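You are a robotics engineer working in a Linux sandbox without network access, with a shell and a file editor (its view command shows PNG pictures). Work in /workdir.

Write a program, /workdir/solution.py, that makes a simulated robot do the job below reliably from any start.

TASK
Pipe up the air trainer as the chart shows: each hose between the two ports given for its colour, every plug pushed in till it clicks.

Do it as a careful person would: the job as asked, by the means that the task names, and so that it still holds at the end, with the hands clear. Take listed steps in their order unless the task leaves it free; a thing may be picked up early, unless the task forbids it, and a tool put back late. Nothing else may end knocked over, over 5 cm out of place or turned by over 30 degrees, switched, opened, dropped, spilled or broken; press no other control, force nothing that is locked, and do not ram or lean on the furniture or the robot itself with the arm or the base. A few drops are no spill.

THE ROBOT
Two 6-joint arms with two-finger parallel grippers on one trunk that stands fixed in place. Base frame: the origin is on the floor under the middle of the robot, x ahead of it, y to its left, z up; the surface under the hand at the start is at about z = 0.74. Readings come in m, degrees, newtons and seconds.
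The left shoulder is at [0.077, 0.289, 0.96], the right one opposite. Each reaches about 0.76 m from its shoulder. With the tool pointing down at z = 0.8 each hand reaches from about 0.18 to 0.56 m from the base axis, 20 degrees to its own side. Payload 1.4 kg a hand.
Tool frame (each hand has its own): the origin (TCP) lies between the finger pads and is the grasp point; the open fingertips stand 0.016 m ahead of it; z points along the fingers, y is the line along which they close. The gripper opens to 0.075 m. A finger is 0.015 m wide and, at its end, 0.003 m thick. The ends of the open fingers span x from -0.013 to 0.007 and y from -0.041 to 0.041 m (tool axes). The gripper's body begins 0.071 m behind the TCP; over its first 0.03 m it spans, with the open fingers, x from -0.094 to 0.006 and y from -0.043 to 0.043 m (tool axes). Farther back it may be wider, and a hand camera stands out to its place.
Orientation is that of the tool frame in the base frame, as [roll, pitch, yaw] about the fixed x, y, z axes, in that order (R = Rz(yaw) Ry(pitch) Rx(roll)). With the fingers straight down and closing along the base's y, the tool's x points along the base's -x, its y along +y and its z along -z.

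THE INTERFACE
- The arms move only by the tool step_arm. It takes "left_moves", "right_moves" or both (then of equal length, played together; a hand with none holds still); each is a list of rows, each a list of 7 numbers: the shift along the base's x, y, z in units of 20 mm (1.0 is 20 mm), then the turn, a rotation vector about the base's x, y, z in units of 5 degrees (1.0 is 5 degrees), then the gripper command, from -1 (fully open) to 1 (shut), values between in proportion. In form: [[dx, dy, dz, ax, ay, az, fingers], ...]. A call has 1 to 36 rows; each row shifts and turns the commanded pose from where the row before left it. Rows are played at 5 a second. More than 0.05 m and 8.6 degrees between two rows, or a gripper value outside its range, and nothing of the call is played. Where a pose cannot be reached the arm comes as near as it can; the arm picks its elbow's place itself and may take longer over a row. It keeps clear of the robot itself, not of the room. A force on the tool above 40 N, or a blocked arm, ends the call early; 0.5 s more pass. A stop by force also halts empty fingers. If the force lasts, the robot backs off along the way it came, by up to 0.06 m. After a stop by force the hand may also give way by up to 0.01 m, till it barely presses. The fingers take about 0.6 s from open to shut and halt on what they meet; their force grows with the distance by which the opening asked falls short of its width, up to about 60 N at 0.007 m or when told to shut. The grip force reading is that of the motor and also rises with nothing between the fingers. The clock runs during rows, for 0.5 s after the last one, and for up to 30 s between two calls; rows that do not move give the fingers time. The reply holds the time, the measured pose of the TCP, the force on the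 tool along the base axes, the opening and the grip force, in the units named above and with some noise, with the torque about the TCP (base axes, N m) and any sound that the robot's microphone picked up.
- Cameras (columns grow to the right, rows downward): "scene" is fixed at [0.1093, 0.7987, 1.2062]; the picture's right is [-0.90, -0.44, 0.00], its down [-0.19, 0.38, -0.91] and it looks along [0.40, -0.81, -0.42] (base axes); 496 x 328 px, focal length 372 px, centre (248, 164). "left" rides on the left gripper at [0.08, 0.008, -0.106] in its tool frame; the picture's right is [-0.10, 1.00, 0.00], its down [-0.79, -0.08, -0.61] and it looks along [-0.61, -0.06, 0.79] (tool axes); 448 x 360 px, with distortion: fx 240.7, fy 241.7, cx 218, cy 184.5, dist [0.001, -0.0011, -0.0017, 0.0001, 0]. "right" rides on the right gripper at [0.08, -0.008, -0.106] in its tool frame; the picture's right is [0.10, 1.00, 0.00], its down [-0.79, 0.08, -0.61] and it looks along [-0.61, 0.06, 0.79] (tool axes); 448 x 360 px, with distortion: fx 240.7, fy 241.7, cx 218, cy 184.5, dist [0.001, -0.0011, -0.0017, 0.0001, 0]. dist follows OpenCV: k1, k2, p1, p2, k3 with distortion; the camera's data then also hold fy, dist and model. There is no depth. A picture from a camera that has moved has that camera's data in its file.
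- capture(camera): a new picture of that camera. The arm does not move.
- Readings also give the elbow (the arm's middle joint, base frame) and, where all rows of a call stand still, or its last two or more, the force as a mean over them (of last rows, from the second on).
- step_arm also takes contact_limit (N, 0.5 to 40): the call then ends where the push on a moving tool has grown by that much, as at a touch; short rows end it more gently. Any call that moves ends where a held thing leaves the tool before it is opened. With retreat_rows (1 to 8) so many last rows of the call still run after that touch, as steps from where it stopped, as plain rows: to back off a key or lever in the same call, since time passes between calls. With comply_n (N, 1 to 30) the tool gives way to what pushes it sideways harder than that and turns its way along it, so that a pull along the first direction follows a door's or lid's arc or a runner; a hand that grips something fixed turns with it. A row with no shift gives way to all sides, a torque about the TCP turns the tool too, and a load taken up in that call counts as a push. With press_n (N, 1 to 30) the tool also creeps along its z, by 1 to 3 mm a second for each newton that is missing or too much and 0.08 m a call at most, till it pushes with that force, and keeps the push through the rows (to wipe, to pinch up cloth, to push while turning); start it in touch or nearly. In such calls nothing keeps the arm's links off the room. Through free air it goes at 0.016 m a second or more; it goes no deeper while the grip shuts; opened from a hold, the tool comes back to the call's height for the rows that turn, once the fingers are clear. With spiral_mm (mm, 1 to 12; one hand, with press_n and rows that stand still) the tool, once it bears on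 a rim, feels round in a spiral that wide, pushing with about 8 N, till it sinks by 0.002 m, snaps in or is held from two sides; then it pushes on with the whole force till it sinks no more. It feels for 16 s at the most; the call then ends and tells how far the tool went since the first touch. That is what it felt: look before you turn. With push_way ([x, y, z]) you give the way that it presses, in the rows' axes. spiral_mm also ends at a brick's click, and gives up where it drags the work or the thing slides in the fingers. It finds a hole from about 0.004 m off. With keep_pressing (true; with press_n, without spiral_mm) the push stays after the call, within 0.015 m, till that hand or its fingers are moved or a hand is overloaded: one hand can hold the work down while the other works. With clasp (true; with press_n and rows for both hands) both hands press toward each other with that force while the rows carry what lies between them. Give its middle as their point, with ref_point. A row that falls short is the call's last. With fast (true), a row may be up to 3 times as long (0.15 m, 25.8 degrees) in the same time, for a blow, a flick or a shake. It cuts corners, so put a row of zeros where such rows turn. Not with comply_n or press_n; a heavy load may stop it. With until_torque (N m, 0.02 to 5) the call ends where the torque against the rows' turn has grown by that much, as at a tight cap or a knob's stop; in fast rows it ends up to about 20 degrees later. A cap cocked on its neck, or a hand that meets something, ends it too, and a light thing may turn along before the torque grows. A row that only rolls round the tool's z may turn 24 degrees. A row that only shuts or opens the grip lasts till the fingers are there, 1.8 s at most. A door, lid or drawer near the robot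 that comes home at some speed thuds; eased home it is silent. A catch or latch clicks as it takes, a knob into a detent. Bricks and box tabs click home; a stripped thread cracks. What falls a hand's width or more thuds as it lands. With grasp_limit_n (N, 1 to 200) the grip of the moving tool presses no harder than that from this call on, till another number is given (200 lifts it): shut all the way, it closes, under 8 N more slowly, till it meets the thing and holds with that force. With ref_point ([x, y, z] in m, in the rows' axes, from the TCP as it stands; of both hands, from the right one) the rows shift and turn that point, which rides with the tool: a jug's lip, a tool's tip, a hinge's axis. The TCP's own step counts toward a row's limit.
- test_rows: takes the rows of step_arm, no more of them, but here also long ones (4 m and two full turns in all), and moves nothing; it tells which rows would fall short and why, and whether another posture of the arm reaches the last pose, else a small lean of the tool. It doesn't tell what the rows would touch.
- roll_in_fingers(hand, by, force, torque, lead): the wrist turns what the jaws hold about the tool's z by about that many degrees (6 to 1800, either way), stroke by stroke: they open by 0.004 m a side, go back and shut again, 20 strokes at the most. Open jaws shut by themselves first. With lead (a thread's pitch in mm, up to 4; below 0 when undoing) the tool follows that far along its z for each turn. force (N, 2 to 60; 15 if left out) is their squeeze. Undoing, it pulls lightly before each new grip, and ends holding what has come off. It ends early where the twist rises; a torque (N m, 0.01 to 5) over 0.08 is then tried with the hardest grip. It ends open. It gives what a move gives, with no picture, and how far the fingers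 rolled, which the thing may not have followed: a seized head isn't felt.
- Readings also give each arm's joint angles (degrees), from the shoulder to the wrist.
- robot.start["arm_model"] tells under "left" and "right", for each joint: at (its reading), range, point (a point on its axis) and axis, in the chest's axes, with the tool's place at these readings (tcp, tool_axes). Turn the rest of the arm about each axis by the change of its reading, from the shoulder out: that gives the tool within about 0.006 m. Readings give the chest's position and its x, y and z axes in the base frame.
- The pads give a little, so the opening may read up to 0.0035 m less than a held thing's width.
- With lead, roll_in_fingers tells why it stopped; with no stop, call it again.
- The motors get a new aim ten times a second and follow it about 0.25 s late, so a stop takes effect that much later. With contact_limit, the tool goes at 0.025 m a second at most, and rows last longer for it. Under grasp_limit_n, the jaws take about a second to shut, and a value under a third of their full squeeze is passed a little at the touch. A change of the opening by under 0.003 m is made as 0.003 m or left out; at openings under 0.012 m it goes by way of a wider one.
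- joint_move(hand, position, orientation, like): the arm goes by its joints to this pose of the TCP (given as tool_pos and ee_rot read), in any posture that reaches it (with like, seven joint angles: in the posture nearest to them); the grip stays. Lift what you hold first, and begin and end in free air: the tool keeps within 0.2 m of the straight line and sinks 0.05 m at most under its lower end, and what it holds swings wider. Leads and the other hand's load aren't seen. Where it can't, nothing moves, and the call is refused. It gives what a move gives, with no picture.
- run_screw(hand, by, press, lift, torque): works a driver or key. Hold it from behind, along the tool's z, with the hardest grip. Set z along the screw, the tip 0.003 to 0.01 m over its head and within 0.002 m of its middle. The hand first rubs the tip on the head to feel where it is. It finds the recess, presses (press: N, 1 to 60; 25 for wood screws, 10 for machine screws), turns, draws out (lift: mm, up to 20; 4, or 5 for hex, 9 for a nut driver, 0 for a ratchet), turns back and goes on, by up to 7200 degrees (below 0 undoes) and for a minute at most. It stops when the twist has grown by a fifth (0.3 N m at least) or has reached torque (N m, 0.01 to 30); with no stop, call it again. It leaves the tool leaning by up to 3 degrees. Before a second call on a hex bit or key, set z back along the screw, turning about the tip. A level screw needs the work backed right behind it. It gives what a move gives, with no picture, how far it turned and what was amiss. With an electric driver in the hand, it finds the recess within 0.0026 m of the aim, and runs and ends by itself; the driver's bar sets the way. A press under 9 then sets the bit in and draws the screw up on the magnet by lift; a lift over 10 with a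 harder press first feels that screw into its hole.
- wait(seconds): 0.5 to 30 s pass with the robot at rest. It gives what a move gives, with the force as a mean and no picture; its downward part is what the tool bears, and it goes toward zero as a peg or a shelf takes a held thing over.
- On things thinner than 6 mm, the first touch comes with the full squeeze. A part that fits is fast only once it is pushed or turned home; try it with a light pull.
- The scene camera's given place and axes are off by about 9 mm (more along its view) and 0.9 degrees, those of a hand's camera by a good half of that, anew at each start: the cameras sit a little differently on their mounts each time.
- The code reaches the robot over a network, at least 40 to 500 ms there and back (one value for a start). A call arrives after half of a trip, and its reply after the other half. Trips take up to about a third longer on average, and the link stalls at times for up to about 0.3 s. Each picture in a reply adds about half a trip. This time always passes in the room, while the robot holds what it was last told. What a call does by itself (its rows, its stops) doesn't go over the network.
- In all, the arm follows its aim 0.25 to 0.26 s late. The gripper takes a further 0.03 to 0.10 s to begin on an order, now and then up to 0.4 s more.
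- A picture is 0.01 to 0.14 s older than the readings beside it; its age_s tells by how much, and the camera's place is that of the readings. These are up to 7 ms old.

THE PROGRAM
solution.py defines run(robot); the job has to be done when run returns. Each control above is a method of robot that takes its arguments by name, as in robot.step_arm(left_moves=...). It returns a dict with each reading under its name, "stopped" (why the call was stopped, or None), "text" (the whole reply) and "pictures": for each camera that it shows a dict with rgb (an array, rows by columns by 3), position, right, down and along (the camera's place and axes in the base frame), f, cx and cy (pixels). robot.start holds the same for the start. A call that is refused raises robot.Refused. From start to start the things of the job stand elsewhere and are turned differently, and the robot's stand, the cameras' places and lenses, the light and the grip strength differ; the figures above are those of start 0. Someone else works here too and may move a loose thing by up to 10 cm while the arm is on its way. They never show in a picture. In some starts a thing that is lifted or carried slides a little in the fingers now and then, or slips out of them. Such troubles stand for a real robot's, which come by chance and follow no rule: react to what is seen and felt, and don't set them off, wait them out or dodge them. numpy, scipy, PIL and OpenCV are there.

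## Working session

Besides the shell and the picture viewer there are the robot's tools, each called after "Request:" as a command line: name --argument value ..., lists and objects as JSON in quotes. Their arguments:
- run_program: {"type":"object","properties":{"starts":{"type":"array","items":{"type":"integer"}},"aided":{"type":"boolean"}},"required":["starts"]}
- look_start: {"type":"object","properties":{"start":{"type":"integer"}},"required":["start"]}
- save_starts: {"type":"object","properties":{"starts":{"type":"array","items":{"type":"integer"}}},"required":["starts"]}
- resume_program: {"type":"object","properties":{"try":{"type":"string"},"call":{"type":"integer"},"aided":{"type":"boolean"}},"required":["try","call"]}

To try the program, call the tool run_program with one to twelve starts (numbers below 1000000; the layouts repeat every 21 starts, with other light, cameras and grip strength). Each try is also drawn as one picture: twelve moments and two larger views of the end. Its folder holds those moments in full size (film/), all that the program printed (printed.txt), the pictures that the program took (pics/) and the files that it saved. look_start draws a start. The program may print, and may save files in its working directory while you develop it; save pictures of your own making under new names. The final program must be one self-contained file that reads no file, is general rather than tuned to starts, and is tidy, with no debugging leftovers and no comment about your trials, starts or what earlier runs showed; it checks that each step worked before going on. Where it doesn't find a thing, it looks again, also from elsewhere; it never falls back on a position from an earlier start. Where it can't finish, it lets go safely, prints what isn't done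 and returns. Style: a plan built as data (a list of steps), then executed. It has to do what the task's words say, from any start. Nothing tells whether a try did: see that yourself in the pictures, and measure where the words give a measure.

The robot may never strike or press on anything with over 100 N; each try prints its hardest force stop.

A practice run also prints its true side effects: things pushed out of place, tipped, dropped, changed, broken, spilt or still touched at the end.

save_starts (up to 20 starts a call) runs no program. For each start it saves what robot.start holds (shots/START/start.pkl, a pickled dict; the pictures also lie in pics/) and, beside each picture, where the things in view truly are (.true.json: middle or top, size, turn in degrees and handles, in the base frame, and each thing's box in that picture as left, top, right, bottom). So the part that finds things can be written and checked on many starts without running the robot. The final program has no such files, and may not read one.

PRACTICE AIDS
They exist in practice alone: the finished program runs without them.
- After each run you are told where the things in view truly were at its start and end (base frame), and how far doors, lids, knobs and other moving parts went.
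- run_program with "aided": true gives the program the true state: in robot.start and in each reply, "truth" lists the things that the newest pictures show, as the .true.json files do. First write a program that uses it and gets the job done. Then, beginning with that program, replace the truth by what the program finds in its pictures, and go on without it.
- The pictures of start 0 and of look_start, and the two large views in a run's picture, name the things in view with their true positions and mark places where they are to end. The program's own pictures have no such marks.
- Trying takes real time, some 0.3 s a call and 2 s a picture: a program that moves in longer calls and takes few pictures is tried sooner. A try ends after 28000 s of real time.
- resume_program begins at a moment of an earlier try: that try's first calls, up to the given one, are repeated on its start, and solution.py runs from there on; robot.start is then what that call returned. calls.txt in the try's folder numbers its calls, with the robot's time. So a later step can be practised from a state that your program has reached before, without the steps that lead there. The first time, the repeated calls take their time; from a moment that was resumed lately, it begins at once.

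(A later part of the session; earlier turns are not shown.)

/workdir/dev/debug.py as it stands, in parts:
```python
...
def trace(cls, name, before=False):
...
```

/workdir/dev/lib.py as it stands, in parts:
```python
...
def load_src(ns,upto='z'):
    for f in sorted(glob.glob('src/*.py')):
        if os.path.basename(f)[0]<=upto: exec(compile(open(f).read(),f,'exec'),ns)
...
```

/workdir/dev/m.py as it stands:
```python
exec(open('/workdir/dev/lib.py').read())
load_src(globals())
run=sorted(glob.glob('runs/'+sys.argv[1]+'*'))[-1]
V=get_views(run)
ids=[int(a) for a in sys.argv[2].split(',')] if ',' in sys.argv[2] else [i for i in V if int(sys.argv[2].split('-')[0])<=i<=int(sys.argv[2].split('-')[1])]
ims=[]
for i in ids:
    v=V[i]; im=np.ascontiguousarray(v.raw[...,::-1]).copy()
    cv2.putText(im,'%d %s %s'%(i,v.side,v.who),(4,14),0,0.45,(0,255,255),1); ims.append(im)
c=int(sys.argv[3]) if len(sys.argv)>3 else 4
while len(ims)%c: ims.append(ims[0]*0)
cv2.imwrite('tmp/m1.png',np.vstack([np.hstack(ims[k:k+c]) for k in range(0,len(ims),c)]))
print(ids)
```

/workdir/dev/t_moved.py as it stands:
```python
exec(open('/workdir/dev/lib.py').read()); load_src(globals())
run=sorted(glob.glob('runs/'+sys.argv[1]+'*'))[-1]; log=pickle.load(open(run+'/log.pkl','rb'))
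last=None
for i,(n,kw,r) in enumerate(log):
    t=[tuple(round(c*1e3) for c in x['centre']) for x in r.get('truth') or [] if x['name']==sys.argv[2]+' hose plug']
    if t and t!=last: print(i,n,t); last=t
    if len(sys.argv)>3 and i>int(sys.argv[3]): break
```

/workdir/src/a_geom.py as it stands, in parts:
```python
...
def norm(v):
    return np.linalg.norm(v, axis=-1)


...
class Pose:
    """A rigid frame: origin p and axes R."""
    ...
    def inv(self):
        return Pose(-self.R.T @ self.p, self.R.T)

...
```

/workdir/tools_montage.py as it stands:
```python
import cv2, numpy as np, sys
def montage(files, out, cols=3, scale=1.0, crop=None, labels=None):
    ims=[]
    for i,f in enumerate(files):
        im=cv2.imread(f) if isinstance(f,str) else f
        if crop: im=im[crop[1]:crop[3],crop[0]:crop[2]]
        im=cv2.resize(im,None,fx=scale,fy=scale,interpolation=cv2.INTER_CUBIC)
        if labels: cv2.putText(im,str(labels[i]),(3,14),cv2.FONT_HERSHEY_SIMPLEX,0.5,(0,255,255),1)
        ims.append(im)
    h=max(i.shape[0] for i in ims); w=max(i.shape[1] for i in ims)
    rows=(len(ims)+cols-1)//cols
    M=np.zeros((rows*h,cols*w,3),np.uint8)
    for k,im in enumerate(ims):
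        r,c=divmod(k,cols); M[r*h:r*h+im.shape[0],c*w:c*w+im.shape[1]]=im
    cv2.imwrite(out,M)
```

```bash
cd /workdir && awk '$1>=459' runs/031_start3008/trace.txt | grep -v "sight\|> hand_over\|X hand_over\|> take_h\|  hose" | cut -c1-215 | head -60; python3 dev/m.py 031_start3008 464,471,475,482,485,548,572,578 4
```

```text
459 680s < take_hanging  = None L(385 -9 880 t17 a54 g13.0) R(361 -27 1074 t16 a54 g13.5) <380 -9 882 t17> <359 -25 1075 t16>
459 680s < hand_over  = None L(385 -9 880 t17 a54 g13.0) R(361 -27 1074 t16 a54 g13.5) <380 -9 882 t17> <359 -25 1075 t16>
459 680s > plug_in green button IN
459 680s < approach [right button IN] = 40 L(385 -9 880 t17 a54 g13.0) R(361 -27 1074 t16 a54 g13.5) <380 -9 882 t17> <359 -25 1075 t16>
459 680s < standby [left green] = P(468 216 907 az-55 el54) L(385 -9 880 t17 a54 g13.0) R(361 -27 1074 t16 a54 g13.5) <380 -9 882 t17> <359 -25 1075 t16>
460 684s FAULT first green right
464 690s X line_up the green plug is not in the fingers L(470 211 896 t1 a54 g13.0) <464 214 900 t1> <472 125 779 t54>
464 690s X plug_in the green plug is not in the fingers L(470 211 896 t1 a54 g13.0) <464 214 900 t1> <472 125 779 t54>
471 704s < at_rest [right green] =  L(373 30 1072 t16 a54 g13.0) <370 31 1074 t16> <350 18 901 t61>
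475 709s < at_rest [right green] =  L(372 30 1073 t16 a54 g13.0) <370 31 1074 t16> <348 17 900 t61>
475 709s X take_hanging the hanging green plug is not to be seen L(372 30 1073 t16 a54 g13.0) <370 31 1074 t16> <348 17 900 t61>
481 721s < at_rest [right green] =  L(351 25 1069 t15 a54 g13.0) <345 24 1069 t15> <336 2 895 t61>
485 725s < at_rest [right green] =  L(351 25 1069 t15 a54 g13.0) <345 24 1069 t15> <336 2 895 t61>
485 725s X take_hanging the hanging green plug is not to be seen L(351 25 1069 t15 a54 g13.0) <345 24 1069 t15> <336 2 895 t61>
491 735s < at_rest [right green] =  L(360 28 1074 t17 a54 g13.0) <354 27 1076 t17> <340 9 902 t61>
498 743s < at_rest [right green] =  L(360 28 1074 t17 a54 g13.0) <354 27 1076 t17> <340 9 902 t61>
498 743s X take_hanging the hanging green plug is not to be seen L(360 28 1074 t17 a54 g13.0) <354 27 1076 t17> <340 9 902 t61>
507 758s < at_rest [right green] =  L(372 30 1073 t16 a54 g13.0) <367 30 1075 t16> <348 18 901 t61>
511 762s < at_rest [right green] =  L(372 30 1073 t16 a54 g13.0) <367 30 1075 t16> <348 18 901 t61>
511 762s X take_hanging the hanging green plug is not to be seen L(372 30 1073 t16 a54 g13.0) <367 30 1075 t16> <348 18 901 t61>
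517 774s < at_rest [right green] =  L(350 24 1069 t15 a54 g13.0) <345 23 1069 t15> <336 2 894 t61>
521 778s < at_rest [right green] =  L(350 24 1069 t15 a54 g13.0) <345 23 1069 t15> <336 2 894 t61>
521 778s X take_hanging the hanging green plug is not to be seen L(350 24 1069 t15 a54 g13.0) <345 23 1069 t15> <336 2 894 t61>
521 778s > put_down
526 793s < put_down  = None  <381 32 747 t90> <365 49 747 t90>
526 793s > fetch green
526 793s > pick_up green
551 826s      touch_down [385.9, 31.3, 764.5] F [1.1, -0.3, 2.7] <381 32 747 t90> <367 48 749 t74>
552 828s      touch_down [385.9, 31.4, 764.4] F [-1.1, -0.2, 3.6] <381 32 747 t90> <367 48 749 t74>
553 829s      touch_down [385.8, 31.4, 764.4] F [0.3, -0.5, 3.5] <381 32 747 t90> <367 48 749 t74>
554 830s      touch_down [385.5, 31.1, 764.2] F [-1.4, 1.6, 5.2] <381 32 747 t90> <367 48 749 t74>
555 832s      touch_down [385.4, 30.9, 764.3] F [-1.3, 2.0, 4.7] <381 32 747 t90> <367 48 749 t74>
556 833s      touch_down [385.7, 31.2, 764.3] F [-1.8, 1.9, 4.1] <381 32 747 t90> <367 48 749 t74>
557 835s      touch_down [385.8, 31.3, 764.3] F [0.8, -0.5, 4.0] <381 32 747 t90> <367 48 749 t74>
557 835s X pick_up the fingers met something above the table  <381 32 747 t90> <367 48 749 t74>
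557 835s X fetch the fingers met something above the table  <381 32 747 t90> <367 48 749 t74>
557 835s > fetch green
557 835s > pick_up green
565 846s      touch_down [350.3, 50.8, 756.1] F [-0.2, -2.8, 5.1] <380 30 749 t80> <365 49 747 t90>
566 848s < close_on [left] = True L(369 50 746 t90 a-60 g12.7) <382 31 747 t90> <365 50 747 t90>
569 860s < pick_up  = None L(341 -3 1116 t78 a-60 g12.7) <359 23 881 t55> <339 -2 1115 t78>
569 860s < fetch  = None L(341 -3 1116 t78 a-60 g12.7) <359 23 881 t55> <339 -2 1115 t78>
575 870s < at_rest [right green] =  L(330 -28 1120 t79 a-60 g12.7) <355 -18 885 t53> <329 -29 1120 t79>
579 875s < at_rest [right green] =  L(330 -28 1120 t79 a-60 g12.7) <355 -17 885 t53> <329 -29 1120 t79>
579 875s X side_grasp the hanging plug cannot be reached L(330 -28 1120 t79 a-60 g12.7) <355 -17 885 t53> <329 -29 1120 t79>
579 875s X take_hanging the hanging plug cannot be reached L(330 -28 1120 t79 a-60 g12.7) <355 -17 885 t53> <329 -29 1120 t79>
585 886s < at_rest [right green] =  L(354 -50 1117 t78 a-60 g13.0) <369 -22 882 t52> <352 -48 1116 t78>
586 889s    ! play ['right hand out of reach, approached as far as the arm can: row 7 (row 7: the arm would meet the other arm; short by 0.009 m and 8.0 degrees)'] 
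586 889s X take_hanging an arm was stopped on its way L(354 -50 1117 t78 a-60 g12.7) <368 -24 882 t53> <352 -48 1116 t78>
594 900s < at_rest [right green] =  L(343 -43 1121 t79 a-60 g13.0) <362 -23 885 t53> <341 -42 1120 t79>
595 903s    ! play ['right hand out of reach, approached as far as the arm can: row 8 (row 8: the arm would meet the other arm; short by 0.01 m and 8.0 degrees)'] 
595 903s X take_hanging an arm was stopped on its way L(343 -43 1121 t79 a-60 g13.3) <362 -23 885 t53> <341 -42 1120 t79>
603 915s < at_rest [right green] =  L(330 -29 1121 t79 a-60 g13.3) <355 -18 886 t53> <329 -29 1121 t79>
607 919s < at_rest [right green] =  L(330 -29 1121 t79 a-60 g13.3) <355 -18 886 t53> <329 -29 1121 t79>
607 919s X side_grasp the hanging plug cannot be reached L(330 -29 1121 t79 a-60 g13.3) <355 -18 886 t53> <329 -29 1121 t79>
607 919s X take_hanging the hanging plug cannot be reached L(330 -29 1121 t79 a-60 g13.3) <355 -18 886 t53> <329 -29 1121 t79>
613 931s < at_rest [right green] =  L(352 -49 1115 t78 a-60 g13.3) <368 -23 880 t53> <351 -48 1114 t77>
614 934s    ! play ['right hand out of reach, approached as far as the arm can: row 7 (row 7: the arm would meet the other arm; short by 0.005 m and 4.0 degrees)'] 
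614 934s X take_hanging an arm was stopped on its way L(352 -49 1116 t78 a-60 g13.3) <368 -24 881 t53> <351 -48 1115 t77>
614 934s > put_downTraceback (most recent call last):
  File "/workdir/dev/m.py", line 8, in <module>
    v=V[i]; im=np.ascontiguousarray(v.raw[...,::-1]).copy()
      ~^^^
KeyError: 464
```

```bash
cd /workdir && awk '$1>=670' runs/031_start3011/trace.txt | grep -v "sight\|> hand_over\|X hand_over\|> take_h\|  hose" | cut -c1-235 | head -28
```

```text
670 1022s    ! play ['heard: pop'] 
670 1022s      push [532.5, 193.5, 953.3] F [-3.8, -4.1, -2.7] <624 177 772 t42> <536 202 943 t27>
671 1024s      push [490.0, 148.8, 934.4] F [1.4, 1.7, -0.1] <592 137 775 t53> <490 156 924 t3>
671 1024s < push [right] = True R(494 152 922 t3 a38 g12.9) <592 137 775 t53> <490 156 924 t3>
672 1024s < tip_offset [right button IN] = [15.8, 19.2, 95.3] R(493 155 924 t4 a38 g12.9) <584 112 774 t56> <489 153 920 t2>
672 1024s < pull_out [right button IN] = True R(493 155 924 t4 a38 g12.9) <584 112 774 t56> <489 153 920 t2>
673 1026s < unplug  = None R(491 152 921 t3 a38 g12.9) <540 144 772 t61> <489 153 920 t2>
673 1026s < fetch  = None R(491 152 921 t3 a38 g12.9) <540 144 772 t61> <489 153 920 t2>
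690 1056s < at_rest [left green] =  R(406 40 1123 t91 a38 g12.9) <374 52 892 t24> <406 40 1124 t91>
694 1061s < at_rest [left green] =  R(406 40 1123 t91 a38 g12.9) <374 52 892 t24> <406 40 1124 t91>
694 1061s < side_grasp [left] = [P(379 63 870 az-110 el23) P(367 53 903 az-19 el65)] R(406 40 1123 t91 a38 g12.9) <374 52 892 t24> <406 40 1124 t91>
699 1067s < at_rest [left green] =  R(406 40 1123 t91 a38 g12.9) <374 52 893 t24> <406 39 1125 t91>
703 1073s < close_on [left] = False R(406 40 1123 t91 a38 g12.9) <369 49 890 t23> <406 39 1125 t91>
703 1073s X take_hanging the fingers missed the hanging green plug R(406 40 1123 t91 a38 g12.9) <369 49 890 t23> <406 39 1125 t91>
719 1099s < at_rest [left green] =  R(423 12 1122 t91 a38 g12.9) <396 42 887 t23> <422 11 1124 t92>
723 1104s < at_rest [left green] =  R(423 12 1122 t91 a38 g12.9) <395 43 888 t23> <422 11 1124 t92>
723 1104s < side_grasp [left] = [P(404 49 864 az-136 el21) P(388 44 897 az-19 el62)] R(423 12 1122 t91 a38 g12.9) <395 43 888 t23> <422 11 1124 t92>
728 1109s < at_rest [left green] =  R(423 12 1122 t91 a38 g12.9) <395 43 888 t23> <422 11 1124 t92>
733 1117s < close_on [left] = False R(423 12 1122 t91 a38 g12.9) <398 36 887 t23> <422 11 1124 t92>
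733 1117s X take_hanging the fingers missed the hanging green plug R(423 12 1122 t91 a38 g12.9) <398 36 887 t23> <422 11 1124 t92>
734 1118s    ! play ['left hand out of reach, approached as far as the arm can: row 1 (row 1: the arm would meet the other arm; short by 0.021 m and 5.0 degrees)'] 
735 1118s    ! play ['left hand out of reach, approached as far as the arm can: row 1 (row 1: the arm would meet the other arm; short by 0.028 m and 7.0 degrees)'] 
736 1119s    ! play ['left hand out of reach, approached as far as the arm can: row 1 (row 1: the arm would meet the other arm; short by 0.03 m and 7.0 degrees)'] 
736 1119s > put_down
737 1120s    ! play ['left hand out of reach, approached as far as the arm can: row 1 (row 1: the arm would meet the other arm; short by 0.03 m and 7.0 degrees)'] 
737 1120s X put_down an arm was stopped on its way R(423 12 1122 t91 a38 g12.9) <392 40 887 t23> <422 11 1124 t92>
737 1120s > put_down
738 1121s    ! play ['left hand out of reach, approached as far as the arm can: row 1 (row 1: the arm would meet the other arm; short by 0.029 m and 7.0 degrees)'] 
```

```bash
cd /workdir && cat > dev/t_slide.py <<'EOF'
exec(open('/workdir/dev/lib.py').read()); load_src(globals())
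def rd(r,s): return Pose(r[s+'_tool_pos'],Rotation.from_euler('xyz',r[s+'_ee_rot'],degrees=True).as_matrix())
out=[];nh=0
for run in sorted(glob.glob('runs/02[1-9]_*')+glob.glob('runs/03*')):
    try: log=pickle.load(open(run+'/log.pkl','rb'))
    except Exception: continue
    for s in('left','right'):
        prev=None
        for i,(n,kw,r) in enumerate(log):
            if s+'_opening' not in r: continue
            if not(0.011<r[s+'_opening']<0.017 and r[s+'_grip_force']>20):
                if prev is not None and r[s+'_opening']<0.009 and 'FAULT' not in open(run+'/trace.txt').read(): print('LOST',run,i,s)
                prev=None; continue
            T=rd(r,s); P=[T.inv()(x['centre']) for x in r.get('truth') or [] if 'plug' in x['name']]
            if not P: continue
            p=min(P,key=norm)
            if norm(p)>0.06: continue
            if prev is None: nh+=1
            elif norm(p-prev[0])>0.006 and min(T.p[2],prev[1])>0.85: out.append((round(norm(p-prev[0])*1e3,1),run,i,s,((p-prev[0])*1e3).round(1).tolist(),round(T.p[2],2),round(prev[1],2)))
            prev=(p,T.p[2])
print(nh,len(out))
for o in sorted(out)[::-1][:25]: print(o)
EOF
python3 dev/t_slide.py; python3 dev/t_moved.py 029_start220 red 30;  python3 dev/t_moved.py 029_start2244 green 460; python3 - <<'EOF'
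import pickle
log=pickle.load(open('/workdir/runs/031_start3011/log.pkl','rb'))
for i in (701,702,703,731,732,733): 
    r=log[i][2]; print(i,log[i][0],r.get('left_opening'),r.get('left_grip_force'),r.get('left_tool_pos'),r.get('left_ee_rot'),r['text'].split('\n')[-1][:100])
EOF
```

```text
1225 706
(np.float64(63.7), 'runs/026_start220', 670, 'right', [43.2, 40.1, 24.2], np.float64(1.15), np.float64(0.92))
(np.float64(45.9), 'runs/031_start3006', 636, 'right', [-41.6, -1.7, -19.4], np.float64(1.07), np.float64(0.91))
(np.float64(45.2), 'runs/027_start6376', 956, 'right', [11.7, -43.4, -4.8], np.float64(0.91), np.float64(1.17))
(np.float64(44.6), 'runs/031_start3008', 617, 'left', [12.4, 42.7, -2.7], np.float64(0.88), np.float64(1.15))
(np.float64(44.0), 'runs/031_start6376', 336, 'right', [10.9, -42.3, -4.9], np.float64(0.91), np.float64(1.16))
(np.float64(43.7), 'runs/029_start6376', 333, 'right', [10.0, -42.3, -5.1], np.float64(0.91), np.float64(1.16))
(np.float64(43.7), 'runs/029_start6376', 49, 'right', [9.9, -42.3, -4.5], np.float64(0.9), np.float64(1.17))
(np.float64(43.2), 'runs/027_start6376', 55, 'right', [11.2, -41.5, -4.5], np.float64(0.91), np.float64(1.17))
(np.float64(43.1), 'runs/031_start6376', 49, 'right', [10.9, -41.5, -4.6], np.float64(0.9), np.float64(1.17))
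(np.float64(43.1), 'runs/026_start6313', 359, 'right', [10.3, -41.6, -3.6], np.float64(0.91), np.float64(1.16))
(np.float64(42.5), 'runs/026_start6313', 55, 'right', [9.9, -41.1, -4.1], np.float64(0.9), np.float64(1.17))
(np.float64(41.9), 'runs/026_start1075', 562, 'left', [-3.4, -41.0, 8.4], np.float64(0.86), np.float64(1.1))
(np.float64(41.8), 'runs/022_start1181', 182, 'left', [19.4, 35.6, -10.0], np.float64(0.91), np.float64(1.28))
(np.float64(41.4), 'runs/029_start2147', 206, 'left', [18.6, 35.3, -11.0], np.float64(0.91), np.float64(1.27))
(np.float64(41.1), 'runs/029_start2147', 501, 'left', [16.7, 36.1, -10.3], np.float64(0.9), np.float64(1.15))
(np.float64(41.0), 'runs/027_start325', 513, 'right', [11.4, -39.0, -6.0], np.float64(0.91), np.float64(1.17))
(np.float64(41.0), 'runs/027_start220', 923, 'right', [11.9, -38.8, -5.8], np.float64(0.92), np.float64(1.18))
(np.float64(40.6), 'runs/022_start1181', 446, 'left', [18.0, 34.9, -10.3], np.float64(0.91), np.float64(1.15))
(np.float64(40.3), 'runs/031_start3008', 184, 'left', [17.8, 34.8, -10.1], np.float64(0.91), np.float64(1.27))
(np.float64(40.1), 'runs/031_start3008', 437, 'left', [16.3, 35.6, -8.4], np.float64(0.9), np.float64(1.15))
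(np.float64(39.5), 'runs/026_start220', 666, 'right', [36.5, 11.5, 9.9], np.float64(0.87), np.float64(0.86))
(np.float64(39.4), 'runs/026_start1075', 192, 'left', [-0.5, -38.4, 8.7], np.float64(0.87), np.float64(1.22))
(np.float64(39.2), 'runs/031_start3007', 218, 'left', [-0.6, -38.4, 7.6], np.float64(0.87), np.float64(1.22))
(np.float64(39.2), 'runs/031_start3006', 631, 'right', [-32.7, -1.1, -21.6], np.float64(0.87), np.float64(0.88))
(np.float64(38.9), 'runs/031_start3007', 547, 'left', [0.0, -38.9, -1.5], np.float64(0.86), np.float64(1.1))
0 start [(356, -198, 747), (336, -251, 747)]
0 start [(453, 322, 747), (430, 266, 747)]
183 step_arm [(379, 293, 747), (424, 263, 747)]
461 step_arm [(377, 294, 747), (424, 263, 747)]
701 step_arm 0.0749 0.1 [0.3725, 0.0518, 0.8991] [136.3, 51.8, 110.8] stops so far: 2, the hardest at 40 N
702 step_arm 0.027 48.9 [0.3734, 0.0516, 0.8999] [136.3, 52.0, 110.8] stops so far: 2, the hardest at 40 N
703 step_arm 0.0745 0.0 [0.3734, 0.0516, 0.8999] [136.4, 52.0, 110.8] stops so far: 2, the hardest at 40 N
731 step_arm 0.0749 0.0 [0.3938, 0.0445, 0.8933] [141.6, 51.2, 116.1] stops so far: 2, the hardest at 40 N
732 step_arm 0.0293 50.6 [0.3931, 0.0431, 0.8925] [141.6, 51.0, 115.9] stops so far: 2, the hardest at 40 N
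733 step_arm 0.0749 0.2 [0.3926, 0.0434, 0.8918] [141.6, 50.8, 115.9] stops so far: 2, the hardest at 40 N
```

```bash
cd /workdir && ls && wc -l src/*.py && cat build.sh && cat src/a_geom.py src/b_arm.py
```

```text
build.sh
dev
old
pics
runs
shots
solution.py
src
start0
tmp
tools_montage.py
v.sh
   83 src/a_geom.py
   55 src/b_arm.py
  165 src/c_view.py
   45 src/d_board.py
  154 src/e_plug.py
  240 src/f_rig.py
  695 src/g_job.py
 1437 total
#!/bin/bash
# build.sh [debug files...]
cat src/*.py "$@" > solution.py
python3 -m pyflakes solution.py 2>/dev/null; python3 -c "compile(open('solution.py').read(),'s','exec')"
from collections import namedtuple
from contextlib import suppress
from itertools import product

import cv2
import numpy as np
from scipy import ndimage
from scipy.spatial.transform import Rotation

UP = np.array([0.0, 0.0, 1.0])


# ---------------------------------------------------------------- geometry

def rotv(v):
    return Rotation.from_rotvec(v).as_matrix()


def logr(R):
    return Rotation.from_matrix(R).as_rotvec()


def norm(v):
    return np.linalg.norm(v, axis=-1)


def unit(v):
    v = np.asarray(v, float)
    return v / norm(v)[..., None]


def dot(a, b):
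    return (a * b).sum(-1)


def wrap(a):
    return (a + np.pi) % (2 * np.pi) - np.pi


def heading(deg):
    """Level unit vector at that azimuth."""
    a = np.radians(deg)
    return np.stack([np.cos(a), np.sin(a), np.zeros_like(a)], -1)


def azimuth(v):
    return np.degrees(np.arctan2(v[..., 1], v[..., 0]))


def tool(az, lean):
    """Tool axes with the fingers leaning from straight down toward the azimuth az (degrees)."""
    return rotv(UP * np.radians(az)) @ rotv([0, -np.radians(lean), 0]) @ np.diag([-1.0, 1.0, -1.0])


class Pose:
    """A rigid frame: origin p and axes R."""

    def __init__(self, p, R):
        self.p, self.R = np.asarray(p, float), np.asarray(R, float)

    def __call__(self, points):
        return np.asarray(points) @ self.R.T + self.p

    def __mul__(self, other):
        return Pose(self(other.p), self.R @ other.R)

    def __add__(self, shift):
        return Pose(self.p + shift, self.R)

    def inv(self):
        return Pose(-self.R.T @ self.p, self.R.T)

    def nudged(self, step):
        """Shifted by step[:3] and turned by step[3:] in its own axes."""
        return self * Pose(step[:3], rotv(step[3:]))

    def offset_to(self, other):
        """The step that nudges this frame onto the other."""
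        return np.r_[self.R.T @ (other.p - self.p), logr(self.R.T @ other.R)]


ORIGIN = Pose(np.zeros(3), np.eye(3))


class Arm:
    """Kinematics of one arm, from the model that the robot gives at the start."""

    def __init__(self, start, side):
        model, used = start["arm_model"][side], [0, 1, 3, 4, 5, 6]
        chest = np.array(start["chest position"])
        self.home, self.limits = (np.radians(np.array(model[k])[used]) for k in ("at", "range"))
        self.points, self.axes = np.array(model["point"])[used] + chest, unit(np.array(model["axis"])[used])
        self.tool = Pose(model["tcp"] + chest, Rotation.from_matrix(np.array(model["tool_axes"]).T).as_matrix())
        P, A = self.points, self.axes
        wrist = P[4] + A[4] * dot(P[5] - P[4], A[4])
        self.wrist, self.base = self.tool.inv()(wrist), np.r_[P[0, :2], P[1, 2]]
        flat = [complex(dot(b - a, np.cross(A[1], UP)), b[2] - a[2])
                for a, b in zip([self.base, *P[1:4]], [*P[1:4], wrist])]
        self.shoulder, self.links = flat[0], np.abs(flat[1:])
        self.zero = self._angles(self.tool)[0]
        self.sign = np.array([np.sign(wrap(self._angles(self.forward(self.home + 0.05 * e))[0] - self.zero) @ e)
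                              for e in np.eye(6)])

    def _frames(self, q):
        frames = [ORIGIN]
        for point, R in zip(self.points, rotv(self.axes * (q - self.home)[:, None])):
            frames.append(frames[-1] * Pose(point - R @ point, R))
        return frames

    def forward(self, q):
        return self._frames(q)[-1] * self.tool

    def jacobian(self, q):
        frames = self._frames(q)
        tcp = frames[-1](self.tool.p)
        return np.array([np.r_[np.cross(f.R @ a, tcp - f(p)), f.R @ a]
                         for f, p, a in zip(frames, self.points, self.axes)]).T

    def _angles(self, pose):
        wrist = pose(self.wrist) - self.base
        out = heading(azimuth(wrist))
        z = pose.R[:, 2]
        yaw, pitch = np.arcsin(np.clip(dot(z, np.cross(UP, out)), -1, 1)), np.arctan2(z[2], dot(z, out))
        a, b, c = self.links
        v = dot(wrist, out) + 1j * wrist[2] - self.shoulder - c * np.exp(1j * pitch)
        upper = np.angle(v) + np.arccos(np.clip((a * a + abs(v) ** 2 - b * b) / (2 * a * abs(v)), -1, 1))
        fore = np.angle(v - a * np.exp(1j * upper))
        across = out * np.sin(pitch) - UP * np.cos(pitch)
        roll = np.arctan2(dot(np.cross(across, pose.R[:, 0]), z), dot(across, pose.R[:, 0]))
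        return np.array([np.radians(azimuth(wrist)), upper, fore - upper, pitch - fore, yaw, roll]), a + b - abs(v)

    def inverse(self, pose):
        """Joint angles for a tool pose, and the room left: degrees to a limit, or steps of 2.5 mm to full stretch."""
        angles, spare = self._angles(pose)
        middle = self.limits.mean(1)
        q = middle + wrap(self.home + self.sign * (angles - self.zero) - middle)
        return q, min(np.degrees(np.abs(self.limits - middle[:, None])[:, 0] - np.abs(q - middle)).min(), spare * 400)
```

```bash
cd /workdir && cat src/f_rig.py
```

```text
# ---------------------------------------------------------------- the robot

TIP = np.array([0.005, 0, 0.016])  # the fingertips' corner that the hand's camera sees, in the tool frame
FINGER_END = np.array([[-0.013, 0, 0.016], [0.007, 0, 0.016]])
FINGER_SLANT = unit([-0.071, 0, 0.081])  # square to the fingers' slanted edge
PALM_CORNER = np.array([-0.094, 0, -0.071])
CAMERA, CAMERA_RADIUS = np.array([0.08, 0, -0.106]), 0.026
TRUNK = np.array([0.145, 0.15, -0.085])  # the upper front corner of the robot's trunk, from the chest
JOINT_STIFFNESS = np.array([300, 300, 300, 10, 10, 10])
WIDE = 0.075
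TABLE_HEIGHT = 0.74  # roughly; the pictures tell it better


class Trouble(Exception):
    """A step did not work out."""


class Hand:
    """One arm with its gripper and camera."""

    def __init__(self, start, side, slot):
        self.side, self.arm, self.slot = side, Arm(start, side), slot
        self.outward = 1 if side == "left" else -1
        self.held = None  # the pose, in the tool frame, of the plug between the fingers
        self.note(start)
        self.aim, self.asked = self.read, self.gap  # the commanded pose and opening
        self.astray = False  # after a stop the commanded pose is known only roughly
        self.posture = self.arm.inverse(self.read)[0]  # at the last sight of the trainer
        self.mount = self.read.inv() * View(start["pictures"][side], self.gap).stated
        self.anchor = self.arm.jacobian(self.arm.inverse(Pose(self.arm.base + [0.3, 0, -0.1], tool(0, 0)))[0])[:3]

    def note(self, reply):
        turn = Rotation.from_euler("xyz", reply[self.side + "_ee_rot"], degrees=True)
        self.read = Pose(reply[self.side + "_tool_pos"], turn.as_matrix())
        self.gap, self.angles = reply[self.side + "_opening"], reply[self.side + "_joint angles"]
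        if self.gap < 0.009:
            self.held = None

    def radial(self, point):
        return azimuth(point - self.arm.base)


class Rig:
    """Moves the hands to true poses, learning from its pictures how far the readings are off.

    The estimate holds the trainer's place and turn, then for each hand its joints' offsets, a shift of
    the whole arm and the error of the camera's mount.
    """

    def __init__(self, robot):
        self.robot, self.sounds, self.trunk = robot, set(), TRUNK + robot.start["chest position"]
        self.hands = [Hand(robot.start, side, 4 + 15 * i) for i, side in enumerate(("left", "right"))]
        per_hand = np.r_[np.radians([0.4] * 3 + [3] * 3), [0.004] * 6, np.radians([0.4] * 3)]
        self.estimate = np.r_[0, 0, TABLE_HEIGHT, 0, np.zeros(30)]
        self.covariance = np.diag(np.r_[0.1, 0.1, 0.01, 0.3, per_hand, per_hand] ** 2)

    def board(self, estimate=None):
        x = self.estimate if estimate is None else estimate
        return Pose(x[:3], rotv(UP * x[3]))

    def true(self, hand, read=None, estimate=None):
        """Where the tool truly is at this reading."""
        x = (self.estimate if estimate is None else estimate)[hand.slot:]
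        return hand.arm.forward(hand.arm.inverse(read or hand.read)[0] + x[:6]) + (x[6:9] - hand.anchor @ x[:6])

    def mount(self, hand, estimate=None):
        return hand.mount.nudged((self.estimate if estimate is None else estimate)[hand.slot + 9:hand.slot + 15])

    def joints(self, hand, pose):
        """The joint readings at which the tool truly has this pose, and the room left there, also to the trunk."""
        x = self.estimate[hand.slot:]
        q, room = hand.arm.inverse(pose + (hand.anchor @ x[:6] - x[6:9]))
        q = q - x[:6]
        off_trunk = norm(np.maximum(np.abs(pose(CAMERA)) - self.trunk, 0)) - CAMERA_RADIUS - 0.015
        return q, min(room, off_trunk * 400, *np.degrees((hand.arm.limits - q[:, None]) * [-1, 1]).ravel())

    def learn(self, misfit, noise):
        """Kalman update that drives misfit(estimate) toward zero; a misfit far beyond belief is left out."""
        now = misfit(self.estimate)
        H = np.array([(misfit(self.estimate + 1e-5 * e) - now) / 1e-5 for e in np.eye(len(self.estimate))]).T
        weight = np.linalg.inv(H @ self.covariance @ H.T + noise)
        if now @ weight @ now > 60:
            return False
        gain = self.covariance @ H.T @ weight
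        self.estimate = self.estimate - gain @ now
        self.covariance = self.covariance - gain @ H @ self.covariance
        return True

    def capture(self, hand):
        view = View(self.listen(self.robot.capture(camera=hand.side))["pictures"][hand.side], hand.gap)
        view.read = view.stated * hand.mount.inv()
        view.camera = self.true(hand, view.read) * self.mount(hand)
        view.trainer = None
        return view

    def sight(self, hand, view, fit):
        """Learns from the trainer's pose in a picture."""
        def misfit(x):
            return fit.pose.offset_to((self.true(hand, view.read, x) * self.mount(hand, x)).inv() * self.board(x))
        posture, drift = hand.arm.inverse(view.read)[0], np.zeros(len(self.estimate))
        drift[hand.slot + 3:hand.slot + 9] = np.repeat([0.01, 0.002], 3) ** 2 * (0.08 + norm(posture - hand.posture))
        self.covariance += np.diag(drift)
        hand.posture = posture
        if self.learn(misfit, 3 * fit.covariance + np.diag(np.r_[[0.0003] * 3, [0.002] * 3] ** 2)):
            view.camera, view.trainer = self.true(hand, view.read) * self.mount(hand), fit.pose

    def look(self, hand):
        view = self.capture(hand)
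        fit = fit_trainer(view, [view.camera.inv() * self.board()], 36)
        if fit:
            self.sight(hand, view, fit)
        return view

    def play(self, aims, **options):
        """Commands the hands to their lists of poses, one a row; tells whether all rows were played."""
        for first in range(0, max(map(len, aims.values())), 36):
            ways = {hand: [hand.aim] + poses[first:first + 36] for hand, poses in aims.items()}
            rows = {hand.side + "_moves": [
                np.r_[(b.p - a.p) / 0.02, np.degrees(logr(b.R @ a.R.T)) / 5, 1 - 2 * hand.asked / WIDE].tolist()
                for a, b in zip(way, way[1:])] for hand, way in ways.items()}
            holding = [hand for hand in aims if hand.held]
            reply = self.note(self.robot.step_arm(**rows, **options))
            short = bool(reply["stopped"]) or "out of reach" in reply["text"]
            for hand in self.hands:
                way = ways.get(hand, [hand.aim])
                moved, hand.aim, hand.astray = way[-1] is not way[0], way[-1], hand.astray or short
                if "row's line" in reply["text"]:
                    line = unit(way[-1].p - way[0].p) if moved else np.zeros(3)
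                    hand.aim += line * dot(hand.read.p - hand.aim.p, line)
                elif reply["stopped"] or (short and moved):
                    hand.aim = hand.read
            if not all(hand.held for hand in holding):
                raise Trouble("a plug has slipped out of the fingers")
            if short:
                return False
        return True

    def note(self, reply):
        for hand in self.hands:
            hand.note(reply)
        return self.listen(reply)

    def listen(self, reply):
        for line in reply["text"].splitlines():
            if line.startswith("heard"):
                self.sounds.update(sound for sound in ("snap", "pop") if sound in line)
        return reply

    def wait(self, seconds):
        self.note(self.robot.wait(seconds=seconds))

    def rows(self, ways, pace):
        """Commanded poses on the joints' straight ways through these joint readings; eased when the pace is slow."""
        ways = {hand: np.array([hand.arm.inverse(hand.aim)[0], *way]) for hand, way in ways.items()}
        legs = len(next(iter(ways.values()))) - 1

        def poses(hand, times):
            return [hand.arm.forward(q) for q in
                    np.array([np.interp(times, range(legs + 1), joint) for joint in ways[hand].T]).T]

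        fine, cost = np.linspace(0, legs, 12 * legs + 1), 1e-6
        for hand in ways:
            way = poses(hand, fine)
            steps = np.array([a.offset_to(b) for a, b in zip(way, way[1:])])
            cost = np.maximum(cost, np.maximum(norm(steps[:, :3]) / 0.045, norm(steps[:, 3:]) / np.radians(7.7)))
        done = np.linspace(0, 1, int(cost.sum() / pace) + 2)[1:]
        if pace < 0.65:
            done = done * done * (3 - 2 * done)
        times = np.interp(done * cost.sum(), np.r_[0, cost.cumsum()], fine)
        return {hand: poses(hand, times) for hand in ways}

    def go(self, ways, pace=1.0):
        """Moves the hands together through their lists of true poses."""
        solved = {hand: [self.joints(hand, pose) for pose in poses] for hand, poses in ways.items()}
        if min(room for way in solved.values() for _, room in way) < 0:
            raise Trouble("a pose is out of reach")
        aims = self.rows({hand: [q for q, _ in way] for hand, way in solved.items()}, pace)
        if not self.play({hand: way + way[-1:] for hand, way in aims.items()}):
            raise Trouble("an arm was stopped on its way")
        for hand in ways:
            if hand.astray:
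                self.restate(hand)

    def restate(self, hand):
        """Makes the commanded pose of a hand in free air known again, for a joint move sets it outright."""
        angles = Rotation.from_matrix(hand.aim.R).as_euler("xyz", degrees=True)
        with suppress(self.robot.Refused):
            reply = self.note(self.robot.joint_move(
                hand=hand.side, position=hand.aim.p.tolist(), orientation=angles.tolist(), like=list(hand.angles)))
            hand.astray = bool(reply["stopped"])
            if hand.astray:
                hand.aim = hand.read

    def adjust(self, hand, pose, tolerance=0.001):
        """Moves straight to a true pose close by, taking up what the soft joints leave."""
        for _ in range(3):
            now = self.true(hand)
            shift, turn = pose.p - now.p, logr(pose.R @ now.R.T)
            if norm(shift) < tolerance and norm(turn) < 0.015:
                return
            count = int(max(norm(shift) / 0.012, norm(turn) / 0.07)) + 1
            aims = [Pose(hand.aim.p + shift * t, rotv(turn * t) @ hand.aim.R) for t in np.arange(1, count + 1) / count]
            if not self.play({hand: aims + aims[-1:]}):
                raise Trouble("an arm was stopped while it was lining up")

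    def grip(self, hand, gap):
        hand.asked, hand.held = gap, None
        self.play({hand: [hand.aim] * 3})

    def loaded(self, hand, aim, force):
        """The command under which the soft joints, held at the aim, press straight down with this force."""
        q = hand.arm.inverse(aim)[0]
        return hand.arm.forward(q - force * hand.arm.jacobian(q)[2] / JOINT_STIFFNESS)

    def raised(self, hand, pose, height):
        """A pose above this one, leaning no more differently than the arm needs."""
        for turn in (0, 6, -6, 12, -12, 20, -20, 30, -30, 45):
            high = Pose(np.r_[pose.p[:2], max(pose.p[2], height)], pose.R @ rotv([0, -np.radians(turn), 0]))
            if self.joints(hand, high)[1] > 4:
                return high
        return Pose(np.r_[pose.p[:2], max(pose.p[2], height)], tool(hand.radial(pose.p), 30))


def hand_points(gap):
    """Spheres (centre in the tool frame, radius) that outline the fingers, the palm and the camera."""
    spheres = [(*CAMERA, CAMERA_RADIUS)] + [(*(CAMERA - [0.07 * t, 0, 0.02 * t]), 0.005) for t in (0.3, 0.5, 0.7)]
    for t in np.linspace(0, 1, 11):
        for x, z in ((0.004, 0.016 - 0.087 * t), (-0.093 * t - 0.001, 0.016 - 0.071 * t)):
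            spheres += [(x, s * (gap / 2 + w), z, 0) for s in (-1, 1) for w in (0, 0.003 + 0.028 * t ** 1.3)]
    spheres += [(x, y, z, 0) for x in (0.006, -0.094) for y in np.linspace(-0.05, 0.05, 9) for z in (-0.075, -0.1)]
    spheres += [(-0.044, 0, z, 0.045) for z in (-0.125, -0.166)]
    return np.array(spheres)[:, :3], np.array(spheres)[:, 3]


def hands_apart(one, other):
    """Least distance between two hands at these poses."""
    points, radii = hand_points(0.03)
    return (norm(one(points)[:, None] - other(points)) - radii - radii[:, None]).min()
```

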